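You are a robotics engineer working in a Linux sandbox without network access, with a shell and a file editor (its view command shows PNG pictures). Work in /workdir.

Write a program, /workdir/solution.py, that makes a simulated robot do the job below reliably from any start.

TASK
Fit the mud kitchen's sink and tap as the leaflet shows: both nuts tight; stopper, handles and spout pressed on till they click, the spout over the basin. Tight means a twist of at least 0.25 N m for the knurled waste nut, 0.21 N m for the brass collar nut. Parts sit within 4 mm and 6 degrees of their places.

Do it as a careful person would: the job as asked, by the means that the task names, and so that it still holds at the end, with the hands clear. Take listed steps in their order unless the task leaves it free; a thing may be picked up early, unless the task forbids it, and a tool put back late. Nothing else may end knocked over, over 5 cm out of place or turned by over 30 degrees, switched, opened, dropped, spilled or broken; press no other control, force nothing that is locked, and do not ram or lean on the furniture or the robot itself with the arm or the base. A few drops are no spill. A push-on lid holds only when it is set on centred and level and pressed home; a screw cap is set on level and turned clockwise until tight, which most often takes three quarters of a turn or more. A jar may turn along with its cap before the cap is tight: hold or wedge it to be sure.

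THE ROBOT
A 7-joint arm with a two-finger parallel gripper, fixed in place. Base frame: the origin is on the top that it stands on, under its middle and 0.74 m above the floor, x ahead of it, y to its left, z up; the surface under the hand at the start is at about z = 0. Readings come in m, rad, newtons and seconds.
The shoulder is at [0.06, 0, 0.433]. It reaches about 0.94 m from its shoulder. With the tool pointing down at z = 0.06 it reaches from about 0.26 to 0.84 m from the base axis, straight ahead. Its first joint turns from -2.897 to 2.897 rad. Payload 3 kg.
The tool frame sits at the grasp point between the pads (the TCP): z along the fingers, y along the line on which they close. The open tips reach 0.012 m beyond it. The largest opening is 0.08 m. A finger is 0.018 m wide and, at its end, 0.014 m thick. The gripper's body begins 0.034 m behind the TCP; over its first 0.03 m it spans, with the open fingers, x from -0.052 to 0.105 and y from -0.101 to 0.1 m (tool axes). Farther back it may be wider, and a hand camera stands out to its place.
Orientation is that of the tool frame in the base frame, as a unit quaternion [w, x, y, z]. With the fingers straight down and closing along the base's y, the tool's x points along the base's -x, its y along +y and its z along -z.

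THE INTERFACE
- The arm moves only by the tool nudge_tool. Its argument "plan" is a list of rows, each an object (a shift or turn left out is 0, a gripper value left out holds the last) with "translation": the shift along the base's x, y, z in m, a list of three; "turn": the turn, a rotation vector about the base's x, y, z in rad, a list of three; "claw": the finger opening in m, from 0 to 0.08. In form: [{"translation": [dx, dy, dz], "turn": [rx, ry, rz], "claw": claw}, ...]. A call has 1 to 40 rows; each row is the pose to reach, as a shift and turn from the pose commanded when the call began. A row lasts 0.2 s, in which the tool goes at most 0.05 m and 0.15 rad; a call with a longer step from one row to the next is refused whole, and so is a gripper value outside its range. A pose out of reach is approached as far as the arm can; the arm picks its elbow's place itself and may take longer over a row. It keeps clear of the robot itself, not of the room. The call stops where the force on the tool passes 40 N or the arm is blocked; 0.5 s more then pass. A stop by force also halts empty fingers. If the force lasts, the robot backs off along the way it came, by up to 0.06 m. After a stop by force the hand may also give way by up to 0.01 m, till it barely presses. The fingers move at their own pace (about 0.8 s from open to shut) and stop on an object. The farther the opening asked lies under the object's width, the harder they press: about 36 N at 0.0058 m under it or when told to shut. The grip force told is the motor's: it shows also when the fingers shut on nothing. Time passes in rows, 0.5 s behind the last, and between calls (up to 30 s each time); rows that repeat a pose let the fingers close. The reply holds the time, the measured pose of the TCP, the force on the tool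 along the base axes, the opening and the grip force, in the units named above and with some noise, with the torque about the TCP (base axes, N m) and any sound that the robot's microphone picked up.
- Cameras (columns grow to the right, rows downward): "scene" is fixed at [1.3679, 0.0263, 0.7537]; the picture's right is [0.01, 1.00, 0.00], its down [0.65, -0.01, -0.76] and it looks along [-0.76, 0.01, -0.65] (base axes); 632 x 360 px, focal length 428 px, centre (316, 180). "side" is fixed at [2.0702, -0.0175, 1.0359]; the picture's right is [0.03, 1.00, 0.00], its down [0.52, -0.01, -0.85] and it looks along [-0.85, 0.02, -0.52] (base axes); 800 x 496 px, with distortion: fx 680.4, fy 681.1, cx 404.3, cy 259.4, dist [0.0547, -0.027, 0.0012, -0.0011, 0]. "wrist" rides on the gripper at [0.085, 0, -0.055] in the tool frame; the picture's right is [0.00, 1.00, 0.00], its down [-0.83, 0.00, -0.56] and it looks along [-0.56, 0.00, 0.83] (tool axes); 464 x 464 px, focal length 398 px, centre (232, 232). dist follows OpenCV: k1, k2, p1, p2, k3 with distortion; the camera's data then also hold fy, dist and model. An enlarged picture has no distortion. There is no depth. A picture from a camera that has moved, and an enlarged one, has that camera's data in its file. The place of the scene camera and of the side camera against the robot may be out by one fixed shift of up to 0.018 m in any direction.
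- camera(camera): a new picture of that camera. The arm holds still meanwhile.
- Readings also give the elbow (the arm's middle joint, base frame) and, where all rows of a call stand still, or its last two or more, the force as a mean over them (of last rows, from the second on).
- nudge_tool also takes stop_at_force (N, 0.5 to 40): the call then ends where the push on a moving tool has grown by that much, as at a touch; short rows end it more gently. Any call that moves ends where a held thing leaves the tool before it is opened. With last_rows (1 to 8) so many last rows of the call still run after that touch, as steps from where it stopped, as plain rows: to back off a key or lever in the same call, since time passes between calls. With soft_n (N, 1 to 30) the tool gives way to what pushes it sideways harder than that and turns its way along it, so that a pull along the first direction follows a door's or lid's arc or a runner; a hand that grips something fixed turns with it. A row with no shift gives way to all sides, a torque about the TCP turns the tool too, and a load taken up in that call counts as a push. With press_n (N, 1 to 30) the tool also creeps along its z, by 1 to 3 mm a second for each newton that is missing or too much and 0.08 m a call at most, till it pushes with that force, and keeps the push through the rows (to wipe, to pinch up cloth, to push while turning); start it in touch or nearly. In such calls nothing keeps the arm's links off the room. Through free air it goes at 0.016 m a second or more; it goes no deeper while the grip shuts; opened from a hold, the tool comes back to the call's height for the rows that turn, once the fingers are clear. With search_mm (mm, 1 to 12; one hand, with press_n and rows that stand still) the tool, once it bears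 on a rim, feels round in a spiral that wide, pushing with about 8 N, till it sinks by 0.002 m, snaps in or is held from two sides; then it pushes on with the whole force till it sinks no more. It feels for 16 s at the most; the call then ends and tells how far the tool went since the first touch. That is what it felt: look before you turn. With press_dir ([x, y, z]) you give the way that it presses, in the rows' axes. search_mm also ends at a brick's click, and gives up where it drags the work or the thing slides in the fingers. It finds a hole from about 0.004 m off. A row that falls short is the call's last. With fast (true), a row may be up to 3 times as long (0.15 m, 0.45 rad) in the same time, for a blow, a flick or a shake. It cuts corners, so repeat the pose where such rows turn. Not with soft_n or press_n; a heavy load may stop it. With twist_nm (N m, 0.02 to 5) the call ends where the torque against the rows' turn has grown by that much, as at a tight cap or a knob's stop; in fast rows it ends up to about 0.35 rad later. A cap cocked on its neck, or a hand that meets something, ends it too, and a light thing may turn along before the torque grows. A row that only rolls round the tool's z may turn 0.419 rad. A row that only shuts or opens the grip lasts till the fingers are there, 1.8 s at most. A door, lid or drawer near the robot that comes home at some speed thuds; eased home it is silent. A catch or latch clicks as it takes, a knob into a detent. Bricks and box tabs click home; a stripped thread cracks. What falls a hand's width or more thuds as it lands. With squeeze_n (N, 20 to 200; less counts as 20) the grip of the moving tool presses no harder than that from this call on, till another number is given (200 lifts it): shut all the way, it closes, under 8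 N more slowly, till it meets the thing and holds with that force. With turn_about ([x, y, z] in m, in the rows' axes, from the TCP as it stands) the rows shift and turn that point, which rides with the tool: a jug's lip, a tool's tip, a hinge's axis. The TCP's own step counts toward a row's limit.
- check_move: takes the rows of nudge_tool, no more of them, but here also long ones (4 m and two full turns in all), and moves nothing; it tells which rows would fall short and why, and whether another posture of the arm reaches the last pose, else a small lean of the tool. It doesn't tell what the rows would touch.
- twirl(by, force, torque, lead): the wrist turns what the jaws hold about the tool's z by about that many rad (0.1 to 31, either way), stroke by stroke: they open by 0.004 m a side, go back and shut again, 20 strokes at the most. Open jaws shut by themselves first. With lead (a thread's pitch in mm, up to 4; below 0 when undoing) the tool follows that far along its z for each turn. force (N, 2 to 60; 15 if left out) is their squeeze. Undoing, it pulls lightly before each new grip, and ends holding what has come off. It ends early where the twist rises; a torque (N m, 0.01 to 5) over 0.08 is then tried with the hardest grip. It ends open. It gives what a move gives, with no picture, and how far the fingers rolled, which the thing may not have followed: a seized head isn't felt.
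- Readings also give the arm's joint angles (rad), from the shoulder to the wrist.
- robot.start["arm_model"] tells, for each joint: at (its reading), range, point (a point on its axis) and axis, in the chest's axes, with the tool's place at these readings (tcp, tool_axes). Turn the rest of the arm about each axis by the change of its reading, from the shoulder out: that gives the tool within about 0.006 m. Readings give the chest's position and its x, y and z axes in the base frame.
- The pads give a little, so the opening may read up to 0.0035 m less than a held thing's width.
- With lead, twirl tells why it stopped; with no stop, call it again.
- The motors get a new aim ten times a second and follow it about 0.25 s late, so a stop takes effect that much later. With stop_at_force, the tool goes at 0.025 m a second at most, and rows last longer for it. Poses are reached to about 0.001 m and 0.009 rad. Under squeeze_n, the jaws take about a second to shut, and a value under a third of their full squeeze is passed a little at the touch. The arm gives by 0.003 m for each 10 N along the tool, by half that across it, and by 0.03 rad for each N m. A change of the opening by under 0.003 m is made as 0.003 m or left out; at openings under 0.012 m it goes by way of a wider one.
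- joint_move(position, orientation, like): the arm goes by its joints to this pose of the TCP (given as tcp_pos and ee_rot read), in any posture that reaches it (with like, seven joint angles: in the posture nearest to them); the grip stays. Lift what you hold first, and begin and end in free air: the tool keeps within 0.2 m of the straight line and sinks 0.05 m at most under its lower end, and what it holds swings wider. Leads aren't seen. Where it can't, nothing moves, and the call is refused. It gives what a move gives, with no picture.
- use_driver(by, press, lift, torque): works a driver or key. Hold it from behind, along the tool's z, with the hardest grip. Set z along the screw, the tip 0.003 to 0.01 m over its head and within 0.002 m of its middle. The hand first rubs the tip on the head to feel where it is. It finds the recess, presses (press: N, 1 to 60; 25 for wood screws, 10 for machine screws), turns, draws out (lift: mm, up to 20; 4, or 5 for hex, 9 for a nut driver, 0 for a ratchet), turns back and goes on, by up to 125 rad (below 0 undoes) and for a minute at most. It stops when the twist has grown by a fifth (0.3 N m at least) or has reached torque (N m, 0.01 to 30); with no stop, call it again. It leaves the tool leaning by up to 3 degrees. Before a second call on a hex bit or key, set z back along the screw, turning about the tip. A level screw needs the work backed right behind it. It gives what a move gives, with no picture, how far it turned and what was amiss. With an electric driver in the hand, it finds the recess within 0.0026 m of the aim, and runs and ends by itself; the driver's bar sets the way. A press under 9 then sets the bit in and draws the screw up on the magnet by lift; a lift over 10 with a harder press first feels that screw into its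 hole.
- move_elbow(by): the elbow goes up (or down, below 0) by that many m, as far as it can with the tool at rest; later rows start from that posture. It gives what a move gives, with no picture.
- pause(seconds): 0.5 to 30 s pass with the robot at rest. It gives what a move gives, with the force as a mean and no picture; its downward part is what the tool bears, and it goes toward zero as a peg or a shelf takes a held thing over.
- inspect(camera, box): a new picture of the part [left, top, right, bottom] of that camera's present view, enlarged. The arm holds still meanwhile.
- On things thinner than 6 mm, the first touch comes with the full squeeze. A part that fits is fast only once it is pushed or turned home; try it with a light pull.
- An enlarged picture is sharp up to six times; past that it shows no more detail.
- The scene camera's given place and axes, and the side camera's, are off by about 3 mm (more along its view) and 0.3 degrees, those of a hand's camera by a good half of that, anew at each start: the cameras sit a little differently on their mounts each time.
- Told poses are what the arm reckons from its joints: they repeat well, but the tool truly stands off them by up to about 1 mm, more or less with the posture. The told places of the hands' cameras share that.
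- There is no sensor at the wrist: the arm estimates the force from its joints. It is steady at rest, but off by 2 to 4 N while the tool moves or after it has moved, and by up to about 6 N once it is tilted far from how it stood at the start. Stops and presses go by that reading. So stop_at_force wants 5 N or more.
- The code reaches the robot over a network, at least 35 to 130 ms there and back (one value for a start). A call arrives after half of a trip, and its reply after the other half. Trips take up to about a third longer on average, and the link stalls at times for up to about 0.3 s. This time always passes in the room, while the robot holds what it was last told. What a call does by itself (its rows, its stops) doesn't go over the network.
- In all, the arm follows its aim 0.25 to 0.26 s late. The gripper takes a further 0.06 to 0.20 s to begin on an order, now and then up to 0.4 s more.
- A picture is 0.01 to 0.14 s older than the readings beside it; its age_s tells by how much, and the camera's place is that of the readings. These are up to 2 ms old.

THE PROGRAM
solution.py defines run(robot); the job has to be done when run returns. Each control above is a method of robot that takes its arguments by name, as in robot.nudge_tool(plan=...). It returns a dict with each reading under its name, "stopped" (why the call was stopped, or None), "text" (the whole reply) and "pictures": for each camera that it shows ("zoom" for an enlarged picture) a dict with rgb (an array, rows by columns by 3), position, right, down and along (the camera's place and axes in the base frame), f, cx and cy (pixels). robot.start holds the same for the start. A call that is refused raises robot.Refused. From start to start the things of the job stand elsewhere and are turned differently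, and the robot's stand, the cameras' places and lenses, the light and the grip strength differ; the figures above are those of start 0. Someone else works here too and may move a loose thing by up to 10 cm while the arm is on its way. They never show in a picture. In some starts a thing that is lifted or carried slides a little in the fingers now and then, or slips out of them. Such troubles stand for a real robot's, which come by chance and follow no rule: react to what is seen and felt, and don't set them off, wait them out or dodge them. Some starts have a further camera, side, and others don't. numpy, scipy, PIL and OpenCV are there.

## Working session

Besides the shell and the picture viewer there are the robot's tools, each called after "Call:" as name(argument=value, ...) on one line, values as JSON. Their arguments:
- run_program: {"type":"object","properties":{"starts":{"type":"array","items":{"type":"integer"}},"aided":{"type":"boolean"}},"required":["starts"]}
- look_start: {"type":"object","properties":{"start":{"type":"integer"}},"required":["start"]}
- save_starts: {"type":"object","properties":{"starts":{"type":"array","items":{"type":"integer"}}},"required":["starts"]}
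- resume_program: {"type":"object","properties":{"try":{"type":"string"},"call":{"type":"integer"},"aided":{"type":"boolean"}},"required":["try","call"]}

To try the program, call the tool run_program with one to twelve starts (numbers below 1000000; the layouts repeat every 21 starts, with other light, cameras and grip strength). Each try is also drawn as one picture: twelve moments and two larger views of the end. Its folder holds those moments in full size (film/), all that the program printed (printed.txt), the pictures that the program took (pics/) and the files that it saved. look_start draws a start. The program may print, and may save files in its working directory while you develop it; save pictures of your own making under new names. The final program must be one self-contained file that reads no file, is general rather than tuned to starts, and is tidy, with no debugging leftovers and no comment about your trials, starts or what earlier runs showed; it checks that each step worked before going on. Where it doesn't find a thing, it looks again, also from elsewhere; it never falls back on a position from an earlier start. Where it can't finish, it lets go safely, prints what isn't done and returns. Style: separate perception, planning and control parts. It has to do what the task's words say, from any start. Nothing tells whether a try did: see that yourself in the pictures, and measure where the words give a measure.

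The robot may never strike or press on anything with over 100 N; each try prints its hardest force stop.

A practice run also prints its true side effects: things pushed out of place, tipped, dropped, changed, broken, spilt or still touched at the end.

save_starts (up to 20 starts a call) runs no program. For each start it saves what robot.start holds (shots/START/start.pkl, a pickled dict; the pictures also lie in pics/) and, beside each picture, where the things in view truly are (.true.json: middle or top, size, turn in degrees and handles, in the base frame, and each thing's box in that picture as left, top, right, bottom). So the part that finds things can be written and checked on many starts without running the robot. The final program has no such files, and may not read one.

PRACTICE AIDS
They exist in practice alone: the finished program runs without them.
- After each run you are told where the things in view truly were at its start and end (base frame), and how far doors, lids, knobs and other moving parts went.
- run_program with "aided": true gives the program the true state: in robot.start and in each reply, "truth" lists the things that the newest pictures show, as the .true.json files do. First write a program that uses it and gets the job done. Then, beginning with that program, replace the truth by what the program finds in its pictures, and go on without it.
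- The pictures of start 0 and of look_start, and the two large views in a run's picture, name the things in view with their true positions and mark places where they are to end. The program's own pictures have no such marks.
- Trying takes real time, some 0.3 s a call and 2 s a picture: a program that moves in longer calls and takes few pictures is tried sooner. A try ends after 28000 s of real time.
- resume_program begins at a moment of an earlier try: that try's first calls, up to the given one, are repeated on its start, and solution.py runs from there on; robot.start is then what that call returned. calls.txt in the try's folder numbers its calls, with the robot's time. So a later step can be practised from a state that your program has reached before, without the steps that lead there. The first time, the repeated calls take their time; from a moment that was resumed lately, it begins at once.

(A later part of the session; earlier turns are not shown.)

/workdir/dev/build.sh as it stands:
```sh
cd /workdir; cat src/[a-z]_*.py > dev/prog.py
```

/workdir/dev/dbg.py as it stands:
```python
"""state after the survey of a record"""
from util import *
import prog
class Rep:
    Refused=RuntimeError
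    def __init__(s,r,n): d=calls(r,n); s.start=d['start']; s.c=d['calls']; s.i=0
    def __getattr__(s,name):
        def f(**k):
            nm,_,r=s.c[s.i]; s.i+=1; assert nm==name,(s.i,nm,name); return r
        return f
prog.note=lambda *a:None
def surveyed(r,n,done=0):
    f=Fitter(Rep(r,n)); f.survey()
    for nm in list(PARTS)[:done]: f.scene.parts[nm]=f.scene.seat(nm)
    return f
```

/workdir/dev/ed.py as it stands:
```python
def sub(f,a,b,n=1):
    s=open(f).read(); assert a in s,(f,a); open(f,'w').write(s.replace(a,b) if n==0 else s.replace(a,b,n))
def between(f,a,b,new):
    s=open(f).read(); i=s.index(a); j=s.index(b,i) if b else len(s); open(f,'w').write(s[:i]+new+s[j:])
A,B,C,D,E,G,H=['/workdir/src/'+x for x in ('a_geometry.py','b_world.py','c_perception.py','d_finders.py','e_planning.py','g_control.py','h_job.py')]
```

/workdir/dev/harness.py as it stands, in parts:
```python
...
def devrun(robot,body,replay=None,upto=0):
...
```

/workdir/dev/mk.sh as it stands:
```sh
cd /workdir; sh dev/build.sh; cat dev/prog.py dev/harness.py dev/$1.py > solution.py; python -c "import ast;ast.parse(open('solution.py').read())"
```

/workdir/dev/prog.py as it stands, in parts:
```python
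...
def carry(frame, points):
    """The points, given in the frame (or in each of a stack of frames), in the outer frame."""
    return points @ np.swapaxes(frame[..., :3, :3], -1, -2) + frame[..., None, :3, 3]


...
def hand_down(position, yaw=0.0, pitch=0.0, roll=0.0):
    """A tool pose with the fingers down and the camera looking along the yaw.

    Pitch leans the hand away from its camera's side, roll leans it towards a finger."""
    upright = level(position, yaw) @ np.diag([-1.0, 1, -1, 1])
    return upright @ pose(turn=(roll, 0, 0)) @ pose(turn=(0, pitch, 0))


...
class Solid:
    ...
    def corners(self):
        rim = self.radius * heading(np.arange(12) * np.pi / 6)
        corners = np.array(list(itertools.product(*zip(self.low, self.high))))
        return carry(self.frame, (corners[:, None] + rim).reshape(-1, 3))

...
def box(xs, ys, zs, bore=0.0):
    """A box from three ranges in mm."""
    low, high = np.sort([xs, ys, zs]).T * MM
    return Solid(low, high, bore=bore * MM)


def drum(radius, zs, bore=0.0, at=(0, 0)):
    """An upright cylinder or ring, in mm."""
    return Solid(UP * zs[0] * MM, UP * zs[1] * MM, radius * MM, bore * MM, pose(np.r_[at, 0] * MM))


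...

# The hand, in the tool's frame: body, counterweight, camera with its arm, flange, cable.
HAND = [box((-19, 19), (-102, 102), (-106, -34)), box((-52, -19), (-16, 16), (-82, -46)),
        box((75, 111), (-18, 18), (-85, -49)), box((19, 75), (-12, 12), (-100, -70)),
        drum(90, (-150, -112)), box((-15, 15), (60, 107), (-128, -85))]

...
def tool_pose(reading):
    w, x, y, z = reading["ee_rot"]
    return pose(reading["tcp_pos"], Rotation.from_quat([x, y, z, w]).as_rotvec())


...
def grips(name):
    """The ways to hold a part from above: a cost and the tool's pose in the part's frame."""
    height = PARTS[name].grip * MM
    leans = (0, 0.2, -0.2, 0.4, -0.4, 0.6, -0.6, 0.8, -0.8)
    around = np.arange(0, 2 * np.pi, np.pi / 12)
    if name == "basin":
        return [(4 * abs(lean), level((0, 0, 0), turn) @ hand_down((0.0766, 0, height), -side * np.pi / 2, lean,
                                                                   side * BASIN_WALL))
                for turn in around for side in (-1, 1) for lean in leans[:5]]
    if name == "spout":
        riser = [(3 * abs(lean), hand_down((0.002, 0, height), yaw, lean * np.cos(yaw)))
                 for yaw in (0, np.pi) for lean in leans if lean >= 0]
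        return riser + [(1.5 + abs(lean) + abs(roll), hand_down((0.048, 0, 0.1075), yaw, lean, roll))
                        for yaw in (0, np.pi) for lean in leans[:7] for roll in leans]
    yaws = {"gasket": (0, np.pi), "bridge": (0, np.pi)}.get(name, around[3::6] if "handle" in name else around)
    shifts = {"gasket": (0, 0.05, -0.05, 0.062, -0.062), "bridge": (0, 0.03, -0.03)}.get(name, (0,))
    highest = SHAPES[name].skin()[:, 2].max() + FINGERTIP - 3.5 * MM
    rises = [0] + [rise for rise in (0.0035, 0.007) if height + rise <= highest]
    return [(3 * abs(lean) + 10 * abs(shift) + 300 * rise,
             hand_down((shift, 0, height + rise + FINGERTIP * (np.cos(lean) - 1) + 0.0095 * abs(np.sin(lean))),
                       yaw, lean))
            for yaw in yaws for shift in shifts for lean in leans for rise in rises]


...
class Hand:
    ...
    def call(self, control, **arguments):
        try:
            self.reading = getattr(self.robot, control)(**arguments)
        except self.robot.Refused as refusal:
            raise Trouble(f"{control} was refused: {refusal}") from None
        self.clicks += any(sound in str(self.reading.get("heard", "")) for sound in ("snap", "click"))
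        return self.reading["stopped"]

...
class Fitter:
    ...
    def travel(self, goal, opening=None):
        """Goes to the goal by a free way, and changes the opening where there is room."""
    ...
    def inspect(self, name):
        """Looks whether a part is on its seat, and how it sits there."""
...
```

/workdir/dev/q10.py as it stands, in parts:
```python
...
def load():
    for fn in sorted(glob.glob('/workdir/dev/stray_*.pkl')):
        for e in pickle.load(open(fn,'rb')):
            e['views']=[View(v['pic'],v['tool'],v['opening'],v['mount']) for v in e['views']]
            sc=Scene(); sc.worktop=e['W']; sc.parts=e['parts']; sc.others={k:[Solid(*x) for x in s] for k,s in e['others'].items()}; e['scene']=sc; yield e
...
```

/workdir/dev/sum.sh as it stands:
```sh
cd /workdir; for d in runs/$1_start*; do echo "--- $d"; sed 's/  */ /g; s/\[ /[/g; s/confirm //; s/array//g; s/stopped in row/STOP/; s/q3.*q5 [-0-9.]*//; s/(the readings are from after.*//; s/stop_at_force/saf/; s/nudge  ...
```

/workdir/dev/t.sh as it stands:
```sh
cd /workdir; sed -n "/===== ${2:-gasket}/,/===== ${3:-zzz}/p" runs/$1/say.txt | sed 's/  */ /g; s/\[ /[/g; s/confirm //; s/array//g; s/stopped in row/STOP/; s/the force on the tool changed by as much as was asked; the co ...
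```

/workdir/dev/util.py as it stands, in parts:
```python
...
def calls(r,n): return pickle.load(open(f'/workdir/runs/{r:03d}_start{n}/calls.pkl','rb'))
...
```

View /workdir/v.png

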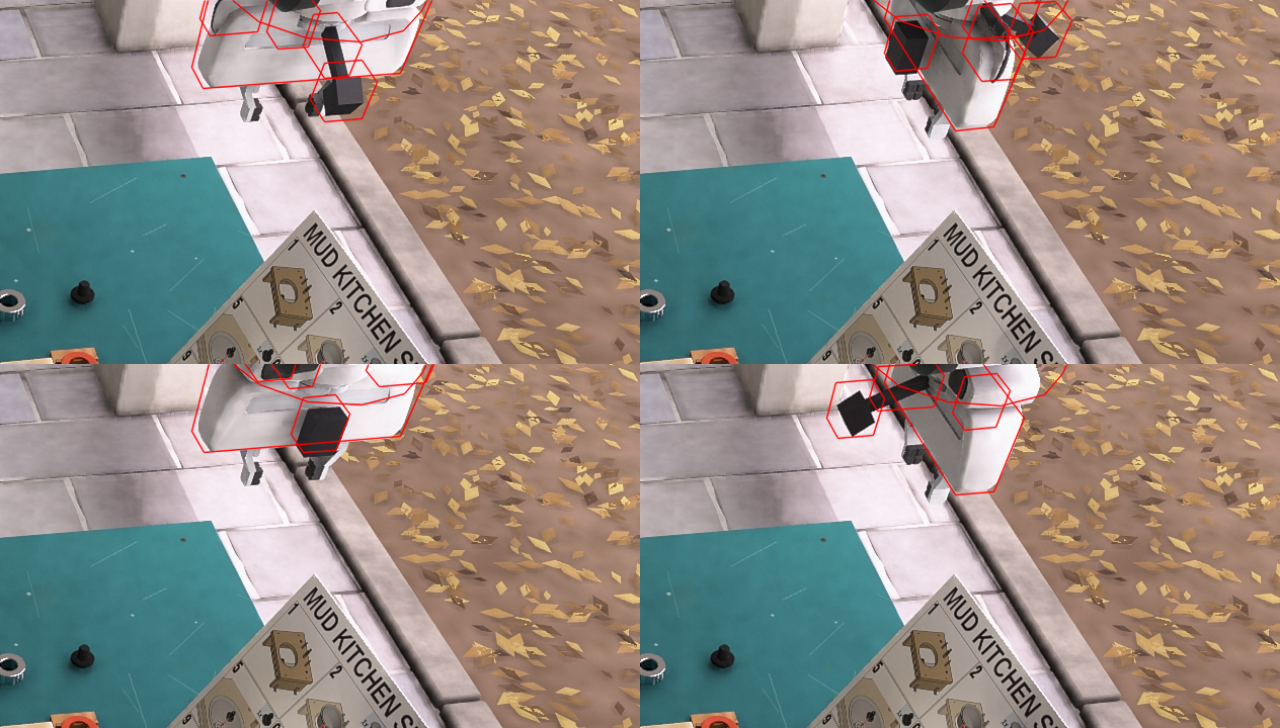

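```bash
cd /workdir/dev; cat > e8.py <<'E'
"""pictures of the hand from all sides"""
def body(tap):
    f=Fitter(tap); h=f.hand; out=[]
    for yaw in (0,np.pi/2,np.pi,-np.pi/2):
        f.travel(hand_down((0.62,0.33,0.33),yaw,0),0.056); h.call('pause',seconds=0.5)
        v=tap.start['pictures']['side']; P=np.array([0.62,0.33,0.45])-v['position']; R=np.c_[v['right'],v['down'],v['along']]; q=P@R; u=np.array([v['cx'],v['cy']])+v['f']*q[:2]/q[2]
        r=tap.inspect(camera='side',box=[int(u[0]-80),max(0,int(u[1]-70)),int(u[0]+80),int(u[1]+60)]); out.append((h.tool,r['pictures']['zoom']))
    _pk.dump(out,open('hand.pkl','wb'))
def run(robot): devrun(robot,body)
E
sh mk.sh e8
```

```text
(no output)
```

Call:
run_program(starts=[0])

```text
start 0: the program ran to its end; ended at 21 s after 11 calls; force stops 0; side effects: none; picture: runs/046_start0/film.png
truly, at the start (base frame, m): small steel basin middle [0.781, -0.14, 0.031], turned 110.0 degrees; red waste seal middle [0.585, -0.215, 0.018], turned 102.0 degrees; black tap gasket middle [0.225, 0.234, 0.023], turned 144.0 degrees; chrome tap bridge middle [0.345, 0.259, 0.01], turned 130.0 degrees; knurled waste nut middle [0.656, -0.338, 0.009], turned 125.0 degrees; black sink stopper middle [0.641, -0.425, 0.015], turned 119.0 degrees; brass collar nut middle [0.462, 0.253, 0.007], turned 104.0 degrees; red tap handle middle [0.438, 0.324, 0.013], turned 130.0 degrees; blue tap handle middle [0.285, 0.379, 0.013], turned 152.0 degrees; swan neck spout middle [0.149, 0.23, 0.069], turned 54.0 degrees; tap parts board middle [0.197, 0.229, 0.015], turned 144.0 degrees
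truly, at the end (base frame, m): small steel basin middle [0.781, -0.14, 0.031], turned 110.0 degrees; red waste seal middle [0.585, -0.215, 0.018], turned 102.0 degrees; black tap gasket middle [0.225, 0.234, 0.023], turned 144.0 degrees; chrome tap bridge middle [0.345, 0.259, 0.01], turned 130.0 degrees; knurled waste nut middle [0.656, -0.338, 0.009], turned 125.0 degrees; black sink stopper middle [0.641, -0.425, 0.015], turned 119.0 degrees; brass collar nut middle [0.462, 0.253, 0.007], turned 104.0 degrees; red tap handle middle [0.438, 0.324, 0.013], turned 130.0 degrees; blue tap handle middle [0.285, 0.379, 0.013], turned 152.0 degrees; swan neck spout middle [0.149, 0.23, 0.069], turned 54.0 degrees
```

```bash
cd /workdir/dev; python - <<'E'
from util import *
out=pickle.load(open('/workdir/runs/046_start0/hand.pkl','rb')); ims=[]
for T,p in out:
    im=p['rgb'].copy(); R=np.c_[p['right'],p['down'],p['along']]
    for s in HAND:
        q=(carry(T,s.corners())-p['position'])@R; u=np.array([p['cx'],p['cy']])+p['f']*q[:,:2]/q[:,2:]
        cv2.polylines(im,[cv2.convexHull(u.astype(np.int32))],True,(255,0,0),1,cv2.LINE_AA)
    ims.append(cv2.resize(im,(640,int(640*im.shape[0]/im.shape[1]))))
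H=min(i.shape[0] for i in ims); ims=[i[:H] for i in ims]
cv2.imwrite('/workdir/v.png',np.vstack([np.hstack(ims[:2]),np.hstack(ims[2:])])[...,::-1])
E
```

```text
Traceback (most recent call last):
  File "<stdin>", line 2, in <module>
FileNotFoundError: [Errno 2] No such file or directory: '/workdir/runs/046_start0/hand.pkl'
```

View /workdir/v.png

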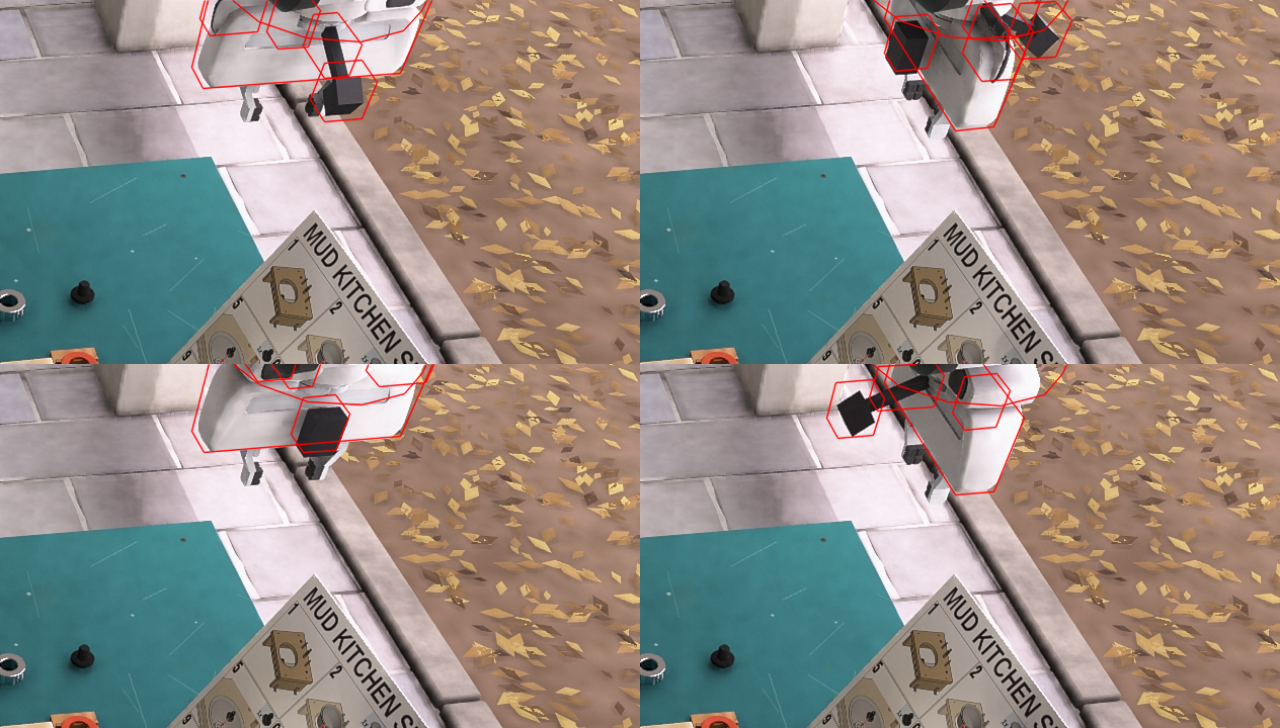

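```bash
cd /workdir/dev; tail -8 ../runs/046_start0/say.txt | cut -c1-200; python - <<'E'
from util import *
d=calls(46,0); out=[]
for n,k,r in d['calls']:
    if isinstance(r,dict) and 'tcp_pos' in r: T=tool_pose(r)
    if n=='inspect' and isinstance(r,dict): out.append((T,r['pictures']['zoom']))
ims=[]
for T,p in out:
    im=p['rgb'].copy(); R=np.c_[p['right'],p['down'],p['along']]
    for s in HAND:
        q=(carry(T,s.corners())-p['position'])@R; u=np.array([p['cx'],p['cy']])+p['f']*q[:,:2]/q[:,2:]
        cv2.polylines(im,[cv2.convexHull(u.astype(np.int32))],True,(255,0,0),1,cv2.LINE_AA)
    ims.append(cv2.resize(im,(520,int(520*im.shape[0]/im.shape[1]))))
H=min(i.shape[0] for i in ims); ims=[i[:H] for i in ims]
cv2.imwrite('/workdir/v.png',np.hstack(ims)[...,::-1])
E
```

```text
  File "solution.py", line 1513, in take_route
    tools, gaps = self.planner.route(hand.aim, goal, skin, solids)
                  ~~~~~~~~~~~~~~~~~~^^^^^^^^^^^^^^^^^^^^^^^^^^^^^^
  File "solution.py", line 1142, in route
    raise Trouble("a place is out of reach")
<run_path>.Trouble: a place is out of reach

real time 11
```

View /workdir/v.png

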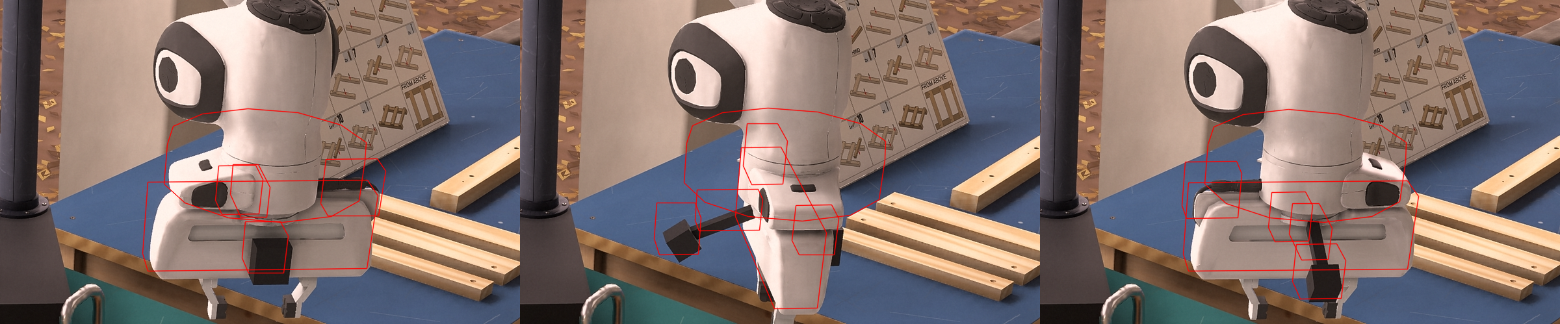

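```bash
cd /workdir/dev; python - <<'E'
from ed import *
sub(B,'''# The hand, in the tool's frame: body, counterweight, camera with its arm, flange, cable.''','''# The hand, in the tool's frame: body, counterweight, camera with its arm, flange with its lug, cable.''')
sub(B,'''        drum(90, (-150, -112)), box((-15, 15), (60, 107), (-128, -85))]''','''        drum(47, (-150, -106)), box((-33, 33), (-103, -30), (-150, -106)), box((-15, 15), (45, 107), (-128, -85))]''')
sub(E,'''    shifts = {"gasket": (0, 0.05, -0.05, 0.062, -0.062), "bridge": (0, 0.03, -0.03)}.get(name, (0,))
''','''    shifts = {"gasket": (0, 0.05, -0.05, 0.06, -0.06, 0.07, -0.07), "bridge": (0, 0.03, -0.03)}.get(name, (0,))
''')
E
sh build.sh; timeout 570 python q13.py 14
```

```text
12 G -70/ 9 l0.4 r0.00 q5  1.4 S 48 t0.6 q5  0.1 | G -70/ 6 l0.0 r0.00 q5 -0.0 S 48 t0.6 q5  0.1 | G -70/ 6 l0.0 r0.00 q5 -0.0 S 48 t0.6 q5  0.1 | G -60/ 9 l0.8 r0.00 q5  1.1 S 48 t0.6 q5  0.2 | G none S 48 t0.6 q5  0.2 | G -70/ 9 l0.6 r0.00 q5  1.3 S 48 t0.6 q5  0.2 | G -70/ 9 l0.4 r0.00 q5  1.3 S 48 t0.6 q5  0.1 | G -70/ 6 l0.0 r0.00 q5 -0.0 S 48 t0.6 q5 -0.0 | G -70/ 6 l0.0 r0.00 q5 -0.0 S 48 t0.6 q5  0.1 | G -70/ 9 l0.4 r0.00 q5  1.3 S 48 t0.6 q5  0.1 | G -60/ 6 l0.0 r0.00 q5 -0.0 S 48 t0.6 q5 -0.1 | G -70/13 l0.8 r0.00 q5  1.1 S 48 t0.6 q5  0.2 | G -70/ 9 l0.4 r0.00 q5  1.2 S 48 t0.6 q5  0.0 | G -70/ 6 l0.0 r0.00 q5 -0.0 S 48 t0.6 q5  0.0
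8 G  70/ 6 l0.0 r0.00 q5 -0.0 S 48 t0.6 q5  0.1 | G  50/13 l0.0 r0.00 q5 -0.0 S 48 t0.4 q5  0.0 | G  50/ 6 l0.0 r0.00 q5 -0.0 S 48 t0.6 q5 -0.1 | G  70/ 6 l0.0 r0.00 q5 -0.0 S 48 t0.6 q5 -0.1 | G  50/ 6 l0.0 r0.00 q5 -0.0 S 48 t0.4 q5  0.1 | G  70/ 9 l0.4 r0.00 q5  1.2 S 48 t0.6 q5  0.0 | G  50/ 6 l0.0 r0.00 q5 -0.0 S 48 t0.4 q5  0.1 | G  50/ 6 l0.0 r0.00 q5 -0.0 S 48 t0.6 q5 -0.0 | G  60/ 6 l0.0 r0.00 q5 -0.0 S 48 t0.6 q5  0.0 | G  60/ 6 l0.0 r0.00 q5 -0.0 S 48 t0.6 q5 -0.0 | G  70/ 6 l0.0 r0.00 q5 -0.0 S 48 t0.4 q5 -0.0 | G  50/ 6 l0.0 r0.00 q5 -0.0 S 48 t0.4 q5  0.2 | G  50/ 6 l0.0 r0.00 q5 -0.0 S 48 t0.6 q5 -0.1 | G  70/ 9 l0.6 r0.00 q5  1.2 S 48 t0.6 q5  0.2
10 G   0/ 9 l0.4 r0.00 q5  0.4 S 48 t0.6 q5  0.0 | G  50/ 6 l0.0 r0.00 q5 -0.0 S 48 t0.6 q5 -0.1 | G   0/ 9 l0.4 r0.00 q5  0.4 S 48 t0.6 q5 -0.0 | G  50/ 6 l0.0 r0.00 q5 -0.0 S 48 t0.6 q5 -0.0 | G  50/ 6 l0.0 r0.00 q5 -0.0 S 48 t0.6 q5 -0.1 | G   0/ 9 l0.4 r0.00 q5  0.2 S 48 t0.6 q5 -0.1 | G   0/ 9 l0.4 r0.00 q5  0.5 S 48 t0.6 q5  0.1 | G  50/ 6 l0.0 r0.00 q5 -0.0 S 48 t0.7 q5 -0.2 | G  50/ 6 l0.0 r0.00 q5  0.0 S 48 t0.6 q5 -0.2 | G   0/ 9 l0.4 r0.00 q5  0.5 S 48 t0.6 q5  0.0 | G   0/ 9 l0.4 r0.00 q5  0.3 S 48 t0.6 q5 -0.1 | G   0/ 9 l0.4 r0.00 q5  0.1 S 48 t0.6 q5 -0.1 | G   0/ 9 l0.4 r0.00 q5  0.5 S 48 t0.6 q5  0.0 | G   0/ 9 l0.4 r0.00 q5  0.6 S 48 t0.6 q5  0.1
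1 G -50/ 8 l0.2 r0.00 q5  2.2 S 48 t0.8 q5  0.3 | G -50/ 8 l0.2 r0.00 q5  2.1 S 48 t0.8 q5  0.2 | G -50/ 8 l0.2 r0.00 q5  2.2 S 48 t0.8 q5  0.3 | G -50/ 8 l0.2 r0.00 q5  2.0 S 48 t0.8 q5  0.1 | G -50/ 8 l0.2 r0.00 q5  2.3 S 48 t0.8 q5  0.4 | G -50/ 8 l0.2 r0.00 q5  2.0 S 48 t0.8 q5  0.2 | G -50/ 8 l0.2 r0.00 q5 -2.3 S 48 t0.8 q5  0.4 | G -50/ 8 l0.2 r0.00 q5  2.3 S 48 t0.8 q5  0.4 | G -50/ 8 l0.2 r0.00 q5  2.3 S 48 t0.8 q5  0.4 | G -50/ 8 l0.2 r0.00 q5  2.2 S 48 t0.8 q5  0.4 | G -50/ 8 l0.2 r0.00 q5  2.3 S 48 t0.8 q5  0.4 | G -50/ 8 l0.2 r0.00 q5 -2.4 S 48 t0.8 q5  0.2 | G -50/ 8 l0.2 r0.00 q5  2.1 S 48 t0.8 q5  0.2 | G -50/ 8 l0.2 r0.00 q5  2.2 S 48 t0.8 q5  0.3
3 G -50/ 6 l0.0 r0.00 q5  0.0 S 48 t0.8 q5 -0.1 | G -70/ 6 l0.0 r0.00 q5  0.0 S 48 t0.8 q5 -0.3 | G -50/ 6 l0.0 r0.00 q5  0.0 S 48 t0.8 q5  0.1 | G -70/ 6 l0.0 r0.00 q5  0.0 S 48 t0.8 q5 -0.3 | G -50/ 6 l0.0 r0.00 q5  0.0 S 48 t0.6 q5  0.1 | G -50/ 6 l0.0 r0.00 q5  0.0 S 48 t0.8 q5 -0.1 | G -50/ 6 l0.0 r0.00 q5  0.0 S 48 t0.8 q5 -0.1 | G -70/ 6 l0.0 r0.00 q5  0.0 S 48 t0.8 q5 -0.1 | G -70/ 6 l0.0 r0.00 q5  0.0 S 48 t0.8 q5 -0.1 | G -50/ 6 l0.0 r0.00 q5  0.0 S 48 t0.8 q5 -0.1 | G -50/ 6 l0.0 r0.00 q5  0.0 S 48 t0.6 q5  0.1 | G -50/ 6 l0.0 r0.00 q5  0.0 S 48 t0.8 q5  0.1 | G -50/ 6 l0.0 r0.00 q5  0.0 S 48 t0.6 q5  0.1 | G -50/ 6 l0.0 r0.00 q5  0.0 S 48 t0.6 q5 -0.1
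7 G -50/ 6 l0.0 r0.00 q5  0.0 S 48 t0.8 q5  0.1 | G -60/ 6 l0.0 r0.00 q5  0.0 S 48 t0.6 q5  0.2 | G -50/ 8 l0.2 r0.00 q5  2.1 S 48 t0.6 q5  0.3 | G -50/ 6 l0.0 r0.00 q5  0.0 S 48 t0.6 q5  0.1 | G -50/ 6 l0.0 r0.00 q5  0.0 S 48 t0.6 q5  0.3 | G -50/ 6 l0.0 r0.00 q5  0.0 S 48 t0.6 q5  0.3 | G -50/ 6 l0.0 r0.00 q5  0.0 S 48 t0.6 q5  0.2 | G -60/ 6 l0.0 r0.00 q5  0.0 S 48 t0.6 q5  0.3 | G -60/ 6 l0.0 r0.00 q5  0.0 S 48 t0.6 q5  0.1 | G -50/ 6 l0.0 r0.00 q5  0.0 S 48 t0.6 q5  0.3 | G -60/ 6 l0.0 r0.00 q5  0.0 S 48 t0.6 q5  0.1 | G -50/ 6 l0.0 r0.00 q5  0.0 S 48 t0.6 q5  0.2 | G -50/ 6 l0.0 r0.00 q5  0.0 S 48 t0.6 q5  0.3 | G -70/ 6 l0.0 r0.00 q5  0.0 S 48 t0.6 q5  0.1
```

```bash
cd /workdir; sh dev/mk.sh r1; rm -rf /tmp/src_046; cp -r src /tmp/src_046
```

```text
(no output)
```

Call:
run_program(starts=[12,13,17,15])

```text
start 12: the program ran to its end; ended at 308 s after 137 calls; force stops 0; side effects: none; picture: runs/047_start12/film.png
truly, at the start (base frame, m): small steel basin middle [0.767, 0.463, 0.031], turned 166.0 degrees; red waste seal middle [0.661, 0.203, 0.018], turned 179.0 degrees; black tap gasket middle [0.096, 0.305, 0.023], turned 176.0 degrees; chrome tap bridge middle [0.095, 0.399, 0.01], turned -175.0 degrees; knurled waste nut middle [0.794, 0.271, 0.009], turned 157.0 degrees; black sink stopper middle [0.802, 0.164, 0.015], turned -173.0 degrees; brass collar nut middle [0.196, 0.556, 0.007], turned -150.0 degrees; red tap handle middle [0.22, 0.472, 0.013], turned 146.0 degrees; blue tap handle middle [0.011, 0.513, 0.013], turned -134.0 degrees; swan neck spout middle [0.034, 0.26, 0.069], turned 86.0 degrees; leaflet middle [0.415, 0.017, 0.133], turned -174.0 degrees; ribbed seal rest middle [0.661, 0.203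, 0.008], turned 179.0 degrees
truly, at the end (base frame, m): small steel basin middle [0.449, 0.435, 0.067], turned -128.0 degrees; red waste seal middle [0.45, 0.434, 0.047], turned -151.0 degrees; black tap gasket middle [0.096, 0.305, 0.023], turned 176.0 degrees; chrome tap bridge middle [0.095, 0.399, 0.01], turned -175.0 degrees; knurled waste nut middle [0.449, 0.465, 0.055], turned 158.0 degrees; black sink stopper middle [0.802, 0.164, 0.015], turned -173.0 degrees; brass collar nut middle [0.196, 0.556, 0.007], turned -150.0 degrees; red tap handle middle [0.22, 0.472, 0.013], turned 146.0 degrees; blue tap handle middle [0.011, 0.513, 0.013], turned -134.0 degrees; swan neck spout middle [0.034, 0.26, 0.069], turned 86.0 degrees

start 13: the program ran to its end; ended at 925 s after 471 calls; force stops 1, the hardest at 40 N; side effects: none; picture: runs/047_start13/film.png
truly, at the start (base frame, m): small steel basin middle [0.745, 0.461, 0.031], turned 158.0 degrees; red waste seal middle [0.689, 0.212, 0.018], turned -148.0 degrees; black tap gasket middle [0.158, 0.32, 0.023], turned 172.0 degrees; chrome tap bridge middle [0.127, 0.412, 0.01], turned -179.0 degrees; knurled waste nut middle [0.785, 0.189, 0.009], turned 162.0 degrees; black sink stopper middle [0.853, 0.192, 0.015], turned -176.0 degrees; brass collar nut middle [0.231, 0.472, 0.007], turned -160.0 degrees; red tap handle middle [0.144, 0.521, 0.013], turned 178.0 degrees; blue tap handle middle [0.071, 0.52, 0.013], turned -144.0 degrees; swan neck spout middle [0.092, 0.28, 0.069], turned 82.0 degrees; tap parts board middle [0.135, 0.302, 0.015], turned 172.0 degrees
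truly, at the end (base frame, m): small steel basin middle [0.451, 0.436, 0.067], turned -157.0 degrees; red waste seal middle [0.45, 0.434, 0.041], turned 113.0 degrees; black tap gasket middle [0.45, 0.298, 0.097], turned -180.0 degrees; chrome tap bridge middle [0.45, 0.298, 0.109], turned -180.0 degrees; knurled waste nut middle [0.45, 0.434, 0.052], turned -143.0 degrees; black sink stopper middle [0.45, 0.434, 0.069], turned -84.0 degrees; brass collar nut middle [0.45, 0.298, 0.126], turned -157.0 degrees; red tap handle middle [0.508, 0.298, 0.135], turned 90.0 degrees; blue tap handle middle [0.392, 0.298, 0.135], turned 180.0 degrees; swan neck spout middle [0.45, 0.339, 0.193], turned -179.0 degrees; leaflet middle [0.381, 0.052, 0.133], turned 177.0 degrees; ribbed seal rest middle [0.689, 0.212, 0.008], turned -148.0 degrees

start 17: the program ran to its end; ended at 918 s after 309 calls; force stops 0; side effects: none; picture: runs/047_start17/film.png
truly, at the start (base frame, m): small steel basin middle [0.86, 0.315, 0.031], turned 179.0 degrees; red waste seal middle [0.71, 0.083, 0.018], turned -145.0 degrees; black tap gasket middle [0.303, 0.068, 0.023], turned 167.0 degrees; chrome tap bridge middle [0.211, 0.212, 0.01], turned 153.0 degrees; knurled waste nut middle [0.822, 0.026, 0.009], turned 163.0 degrees; black sink stopper middle [0.803, 0.089, 0.015], turned -173.0 degrees; brass collar nut middle [0.248, 0.408, 0.007], turned 155.0 degrees; red tap handle middle [0.229, 0.317, 0.013], turned 159.0 degrees; blue tap handle middle [0.047, 0.323, 0.013], turned -128.0 degrees; swan neck spout middle [0.234, 0.034, 0.069], turned 78.0 degrees; leaflet middle [0.59, -0.145, 0.133], turned 178.0 degrees
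truly, at the end (base frame, m): small steel basin middle [0.499, 0.286, 0.067], turned -69.0 degrees; red waste seal middle [0.5, 0.284, 0.041], turned -131.0 degrees; black tap gasket middle [0.303, 0.068, 0.023], turned 167.0 degrees; chrome tap bridge middle [0.211, 0.212, 0.01], turned 153.0 degrees; knurled waste nut middle [0.5, 0.284, 0.052], turned 95.0 degrees; black sink stopper middle [0.5, 0.284, 0.069], turned 165.0 degrees; brass collar nut middle [0.248, 0.408, 0.007], turned 155.0 degrees; red tap handle middle [0.229, 0.317, 0.013], turned 159.0 degrees; blue tap handle middle [0.047, 0.323, 0.013], turned -128.0 degrees; swan neck spout middle [0.234, 0.034, 0.069], turned 78.0 degrees; tap parts board middle [0.278, 0.052, 0.015], turned 167.0 degrees; leaflet middle [0.59, -0.145, 0.133], turned 178.0 degrees; ribbed seal rest middle [0.71, 0.083, 0.008], turned -145.0 degrees

start 15: the program ran to its end; ended at 966 s after 423 calls; force stops 0; side effects: none; picture: runs/047_start15/film.png
truly, at the start (base frame, m): small steel basin middle [0.881, -0.267, 0.031], turned 146.0 degrees; red waste seal middle [0.627, -0.355, 0.018], turned 140.0 degrees; black tap gasket middle [0.297, 0.131, 0.023], turned 143.0 degrees; chrome tap bridge middle [0.359, 0.197, 0.01], turned 136.0 degrees; knurled waste nut middle [0.689, -0.424, 0.009], turned 153.0 degrees; black sink stopper middle [0.71, -0.333, 0.015], turned 129.0 degrees; brass collar nut middle [0.515, 0.252, 0.007], turned 133.0 degrees; red tap handle middle [0.441, 0.261, 0.013], turned 138.0 degrees; blue tap handle middle [0.298, 0.31, 0.013], turned 149.0 degrees; swan neck spout middle [0.22, 0.127, 0.069], turned 54.0 degrees; leaflet middle [0.33,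 -0.233, 0.133], turned 132.0 degrees; ribbed seal rest middle [0.627, -0.355, 0.008], turned 140.0 degrees; tap parts board middle [0.268, 0.126, 0.015], turned 143.0 degrees
truly, at the end (base frame, m): small steel basin middle [0.626, -0.01, 0.067], turned 175.0 degrees; red waste seal middle [0.625, -0.011, 0.041], turned -173.0 degrees; black tap gasket middle [0.529, -0.108, 0.097], turned 135.0 degrees; chrome tap bridge middle [0.529, -0.107, 0.109], turned 135.0 degrees; knurled waste nut middle [0.625, -0.011, 0.052], turned -133.0 degrees; black sink stopper middle [0.625, -0.011, 0.069], turned -164.0 degrees; brass collar nut middle [0.529, -0.107, 0.126], turned 113.0 degrees; red tap handle middle [0.57, -0.148, 0.135], turned 45.0 degrees; blue tap handle middle [0.488, -0.066, 0.135], turned 45.0 degrees; swan neck spout middle [0.558, -0.078, 0.193], turned 135.0 degrees; leaflet middle [0.33, -0.233, 0.133], turned 132.0 degrees
```

```bash
cd /workdir; sh dev/sum.sh 047 | cut -c1-150 | head -90
```

```text
--- runs/047_start12
# the waste nut is not tight; trying again
 121 7 t281 [448.8 433.2 140.4] F [0.5, 1.5, 0.1] w 0.0621  out of reach, approached as far as the arm can: row 6 (row 6: joint 7 at its end
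# a move was stopped: out of reach; trying again
 123 4 t284 [449.4 433. 180.1] F [0.1, 0.7, -0.3] w 0.0621  out of reach, approached as far as the arm can: row 1 (row 1: joint 7 at its end
# a move was stopped: out of reach; trying again
 125 4 t288 [449.2 432.6 219.8] F [0.0, 1.2, 0.3] w 0.0621  out of reach, approached as far as the arm can: row 1 (row 1: joint 7 at its end
# a move was stopped: out of reach; trying again
 127 4 t291 [449.6 431.8 257.5] F [0.3, 0.4, 0.1] w 0.0621  out of reach, approached as far as the arm can: row 1 (row 1: joint 2, 7 at its 
# a move was stopped: out of reach; trying again
 129 6 t294 [449.3 431.8 296.4] F [-0.1, 1.1, -0.4] w 0.0621  out of reach, approached as far as the arm can: row 1 (row 1: joint 7 at its e
# a move was stopped: out of reach; trying again
 131 6 t297 [449.8 431.5 335.2] F [0.9, 0.2, 0.2] w 0.0621  out of reach, approached as far as the arm can: row 1 (row 1: joint 7 at its end
# a move was stopped: out of reach; trying again
 133 8 t300 [450. 432. 373.4] F [-0.5, 2.2, 1.4] w 0.0621  out of reach, approached as far as the arm can: row 1 (row 1: joint 2, 7 at its e
# a move was stopped: out of reach; trying again
 135 8 t304 [450.5 432.1 412.6] F [-0.5, 1.3, 0.9] w 0.0621  out of reach, approached as far as the arm can: row 1 (row 1: joint 2, 7 at its
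# a move was stopped: out of reach; trying again
# the waste nut could not be fitted; not done: waste nut, stopper, gasket, bridge, collar nut, red handle, blue handle, spout
 137 11 {'saf': 10} t308 [448.6 432.5 482.3] F [0.7, -0.1, 0.2] w 0.0621  out of reach, approached as far as the arm can: row 8 (row 8: join
real time 376
--- runs/047_start13
# the seal does not go onto its seat; trying again
* 82 seal sup 0.43 col 0.75 [450.5 434.1 93. ] d [5. -0. -3.4] r [-0. 0.13 0. ]
* 85 seal sup 0.49 col 0.76 [450.3 434. 66. ] d [5.2 0.1 -3.5] r [0. 0.134 -0. ]
# the seal does not go onto its seat; trying again
* 92 seal sup 0.47 col 0.76 [450. 434.3 94.7] d [4.9 0.1 -3.3] r [-0. 0.13 -0. ]
# the seal does not go onto its seat; trying again
* 103 seal sup 0.48 col 0.76 [449.1 433.1 93.3] d [5. 0. -3.4] r [-0. 0.131 -0. ]
* 106 seal sup 0.48 col 0.75 [451.1 433.9 65.9] d [4.8 0.1 -3.2] r [-0. 0.13 -0. ]
# the seal does not go onto its seat; trying again
* 114 seal sup 0.49 col 0.76 [451. 433. 93.6] d [5. 0. -3.4] r [0. 0.132 0. ]
* 117 seal sup 0.49 col 0.76 [450.1 434.1 66.3] d [5.2 0. -3.5] r [-0. 0.135 0. ]
# the seal does not go onto its seat; trying again
* 124 seal sup 0.48 col 0.76 [450.5 433.4 94.2] d [5.2 0. -3.5] r [0. 0.135 0. ]
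 131 1 {'saf': 7} t198 [446.1 431.9 65.9] F [1.4, 0.7, 0.3] w 0.043  STOP 1: the force on the tool passed its limit at 40 N 
* 226 gasket sup 0.46 col 0.81 [158.5 319.5 20. ] d [-0.3 0. 0. ] r [0. 0. -0.006]
* 381 red handle sup 0.75 col 0.36 [509.1 297.5 149.2] d [0.2 -0.4 -0.1] r [-0.001 -0.014 0. ]
* 413 blue handle sup 0.71 col 0.42 [392.1 297.8 148.8] d [0.3 -0.2 0.1] r [0.008 -0.007 -0.004]
real time 1151
--- runs/047_start15
# the gasket does not go onto its seat; trying again
* 282 collar nut sup 0.90 col 0.45 [514.8 251.8 0. ] d [-0.2 0. 0. ] r [0. 0. 0.]
* 322 red handle sup 0.76 col 0.41 [569.8 -149.1 149.1] d [0.9 0. -0.1] r [0.001 -0.002 0.004]
# the blue handle does not go onto its seat; trying again
real time 1175
--- runs/047_start17
 61 4 t131 [711.1 82.5 28.8] F [1.0, 0.0, -0.2] w 0.0424  STOP 2: the held thing left the tool
 92 6 t174 [822.1 25.9 47.8] F [1.0, 0.7, -0.5] w 0.019  STOP 4: the held thing left the tool
# a move was stopped: STOP 4: the held thing left the tool
# the waste nut is not in the fingers
# the gasket cannot be gripped where it lies; trying again
# the gasket cannot be gripped where it lies; trying again
# the gasket cannot be gripped where it lies; trying again
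# the gasket cannot be gripped where it lies; trying again
# the gasket cannot be gripped where it lies; trying again
# the gasket cannot be gripped where it lies; trying again
# the gasket cannot be gripped where it lies; trying again
# the gasket cannot be gripped where it lies; trying again
# the gasket cannot be gripped where it lies; trying again
# the gasket could not be fitted; not done: gasket, bridge, collar nut, red handle, blue handle, spout
real time 1076
```

```bash
cd /workdir; sh dev/t.sh 047_start12 seal stopper | head -75; grep -n twirl runs/047_start12/say.txt | cut -c1-500
```

```text
===== seal
 55 10 t115 [636.2 232.8 145.7] F [-0.1, -0.8, -0.8] w 0.0649 
 56 4 t117 [660.7 200.7 89.2] F [0.6, 0.2, 1.6] w 0.0649 
* 58 seal sup 0.85 col 0.96 [661.7 202.5 15.4] d [0.7 1.9 0. ] r [0. 0. 0.]
 59 3 t119 [661.6 203.5 69.5] F [1.6, 0.6, 0.0] w 0.0649 
 60 8 {'saf': 10} t121 [661.6 203. 29.3] F [0.8, 0.1, 0.9] w 0.0649 
* 62 seal sup 0.69 col 0.99 [661.6 203.1 15.4] d [-0. 0.6 0. ] r [0. 0. 0.]
 63 4 t124 [661.6 203. 29.2] F [0.9, 0.0, 1.0] w 0.0433 
 64 6 t126 [661.6 202.9 69.1] F [1.4, 0.8, -1.7] w 0.0433 
* 66 seal sup 0.63 col 0.79 [661.1 202.5 56.4] d [0.5 0.1 -1.5] r [-0. 0.026 -0. ]
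 67 21 t133 [450.3 433.8 133.6] F [0.1, -0.1, 0.3] w 0.0433 
 68 4 t134 [450.6 433.7 78.2] F [0.6, 1.6, -0.5] w 0.0433 
* 70 seal sup 0.74 col 0.86 [450.4 433.6 65.4] d [0.5 0.1 -0.6] r [0. -0.012 0. ]
 71 1 {'saf': 7} t136 [449.6 433.4 74.7] F [-0.3, 0.4, 0.7] w 0.0433 
 72 1 {'saf': 7} t137 [449.7 433.2 71.7] F [0.3, -0.3, -0.5] w 0.0433 
 73 1 {'saf': 7} t138 [450.3 434.4 68.6] F [1.4, 0.7, -0.6] w 0.0433 
 74 1 {'saf': 7} t138 [449.9 433.4 65.8] F [-0.4, 0.8, -0.5] w 0.0433 
 75 1 {'saf': 7} t139 [450.1 433.4 63.1] F [1.1, 1.0, 0.4] w 0.0433 
* 75 set on seal 49.8925 [0.321 0.033 -0.107]
 76 4 t141 [450.1 433.4 63.1] F [1.2, 1.1, 0.4] w 0.0653 
 77 11 {'saf': 15} t143 [449.8 434.3 112.6] F [0.2, -0.7, -0.2] w 0.0653 
 78 3 t145 [457.3 416.7 138.7] F [-0.7, 0.2, -1.0] w 0.0653 
 79 1 t146 [460.6 404.9 155.2] F [0.7, 0.2, 0.2] w 0.08 
* 81 seal sup 0.95 col 0.90 [449.5 434.4 44.7] d [1.2 0.7 0.5] r [0.01 -0.007 -0. ]
* 81 inspect seal [0.001 0.006 0.012]
# the seal is fitted
===== waste nut
 82 26 t154 [784. 264.2 81.5] F [0.5, 1.5, 0.3] w 0.062 
* 84 waste nut sup 0.91 col 0.95 [794.7 270.6 0. ] d [0.9 0.1 0. ] r [0. 0. 0.]
 85 3 t157 [788.4 266.6 62.1] F [-0.4, -0.3, 0.5] w 0.062 
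 86 9 {'saf': 10} t159 [794.8 270.7 23.2] F [0.7, 0.5, 2.5] w 0.062 
* 88 waste nut sup 0.72 col 0.97 [795.6 271. 0. ] d [0.9 0.4 0. ] r [0. 0. 0.]
 89 4 t162 [794.7 270.8 23.2] F [0.2, 0.5, 2.8] w 0.0448 
 90 5 t164 [794.8 271. 63.1] F [0.5, -0.4, -1.3] w 0.0448 
* 92 waste nut sup 0.92 col 0.99 [794.4 270.5 40.7] d [1.3 0.2 -1.1] r [0.001 0.001 0. ]
 93 18 t170 [450.1 434. 162.8] F [0.4, 0.1, 0.3] w 0.0448 
 94 6 t172 [450.5 433.4 87.7] F [-0.8, -0.1, -0.1] w 0.0448 
* 96 waste nut sup 0.84 col 0.98 [450.2 433. 65.7] d [1.3 0.2 -1.2] r [0.001 0.001 0. ]
 97 1 {'saf': 7} t174 [450.6 433.6 85. ] F [0.5, 0.6, 1.3] w 0.0448 
 98 1 {'saf': 7} t175 [450.7 434.4 81.9] F [0.3, 0.8, 0.6] w 0.0448 
 99 1 {'saf': 7} t176 [450.3 434.2 78.6] F [0.2, -0.1, 0.9] w 0.0448 
 100 1 {'saf': 7} t176 [450.4 433.8 76.2] F [0.4, 1.3, -1.3] w 0.0448 
 101 3 {'saf': 7} t177 [450.4 433.9 74.7] F [1.9, -0.5, 1.0] w 0.0448  STOP 2: 
* 101 set on waste nut 52.3762 [0.28 0.008 1.376]
 102 4 t179 [450.4 433.9 74.7] F [1.7, -0.2, 0.9] w 0.0618 
 103 11 {'saf': 15} t182 [447.2 424.2 123.5] F [0.4, 0.8, -1.2] w 0.0618 
 104 9 t185 [446.3 432.4 153.3] F [-1.1, 1.6, -0.6] w 0.0618 
 105 8 t187 [451. 432.5 144.1] F [-0.3, -0.1, 2.2] w 0.0618 
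 106 1 t188 [450.7 432.7 134.1] F [0.0, -0.3, -0.1] w 0.0618 
* 108 waste nut sup 0.93 col 0.96 [449.9 433.3 52.4] d [-0.4 0.2 0. ] r [-0. -0.006 -0. ]
 109 2 t190 [450.3 432.3 113.9] F [1.0, 0.5, 1.2] w 0.0618 
 110 9 {'saf': 10} t192 [450.3 432.9 73.9] F [0.6, 1.4, 1.1] w 0.0618 
* 112 waste nut sup 0.91 col 0.93 [449.7 433.2 52.5] d [-0.2 0. 0.1] r [0. -0. 0.]
 113 4 t196 [450.2 432.9 74. ] F [0.5, 1.4, 1.1] w 0.0446 
 114 1 t197 [450.2 433.1 74.2] F [0.8, 1.4, 1.6] w 0.0446 
 115 8 {'press_n': 10} t199 [450.2 433.2 73.9] F [-1.8, -1.6, 10.0] w 0.0446 
 116 twirl 0 {'by': 25, 'force': 15, 'torque': 0.35, 'lead': 1.5} t267 [449.4 433.4 74.8] F [0.5, -0.5, 1.0] w 0.068  fingers rolled: 19.373
 117 twirl 0 {'by': 25, 'force': 15, 'torque': 0.35, 'lead': 1.5} t272 [449.5 433.4 74.7] F [0.5, -0.4, 1.0] w 0.0001  fingers rolled: 0.0 s
* 117 screwed waste nut 53.219 the jaws are shut, and hold nothing
 118 4 t274 [448.7 433.8 74.5] F [-0.6, -0.1, -0.6] w 0.0301 
 119 11 {'saf': 15} t276 [448.4 433.5 124.2] F [0.6, -0.3, -0.4] w 0.0301 
# the waste nut is not tight; trying again
 120 9 {'saf': 28} t279 [448.1 433.1 164.6] F [0.3, 0.5, 0.7] w 0.0301 
 121 7 t281 [448.8 433.2 140.4] F [0.5, 1.5, 0.1] w 0.0621  out of reach, approached as far as the arm can: row 6 (row 6: joint 7 at its end
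# a move was stopped: out of reach; trying again
 122 9 {'saf': 28} t283 [449.3 433. 180. ] F [0.2, 0.6, -0.3] w 0.0621 
 123 4 t284 [449.4 433. 180.1] F [0.1, 0.7, -0.3] w 0.0621  out of reach, approached as far as the arm can: row 1 (row 1: joint 7 at its end
# a move was stopped: out of reach; trying again
 124 9 {'saf': 28} t287 [449.1 432.5 219.6] F [0.0, 1.2, 0.2] w 0.0621 
 125 4 t288 [449.2 432.6 219.8] F [0.0, 1.2, 0.3] w 0.0621  out of reach, approached as far as the arm can: row 1 (row 1: joint 7 at its end
# a move was stopped: out of reach; trying again
 126 8 {'saf': 28} t290 [448.9 432.5 259.8] F [0.2, 0.4, -2.3] w 0.0621 
 127 4 t291 [449.6 431.8 257.5] F [0.3, 0.4, 0.1] w 0.0621  out of reach, approached as far as the arm can: row 1 (row 1: joint 2, 7 at its 
# a move was stopped: out of reach; trying again
 128 8 {'saf': 28} t293 [449.8 431.5 298. ] F [0.7, 0.8, 1.0] w 0.0621 
106:   116 twirl 0 {'by': 25, 'force': 15, 'torque': 0.35, 'lead': 1.5} t267 [449.4 433.4  74.8] F [0.5, -0.5, 1.0] w 0.068 q3 -0.33 q5 0.59 fingers rolled: 19.373 strokes: 7
107:   117 twirl 0 {'by': 25, 'force': 15, 'torque': 0.35, 'lead': 1.5} t272 [449.5 433.4  74.7] F [0.5, -0.4, 1.0] w 0.0001 q3 -0.33 q5 0.59 fingers rolled: 0.0 strokes: 0 stopped: the jaws are shut, and hold nothing
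```

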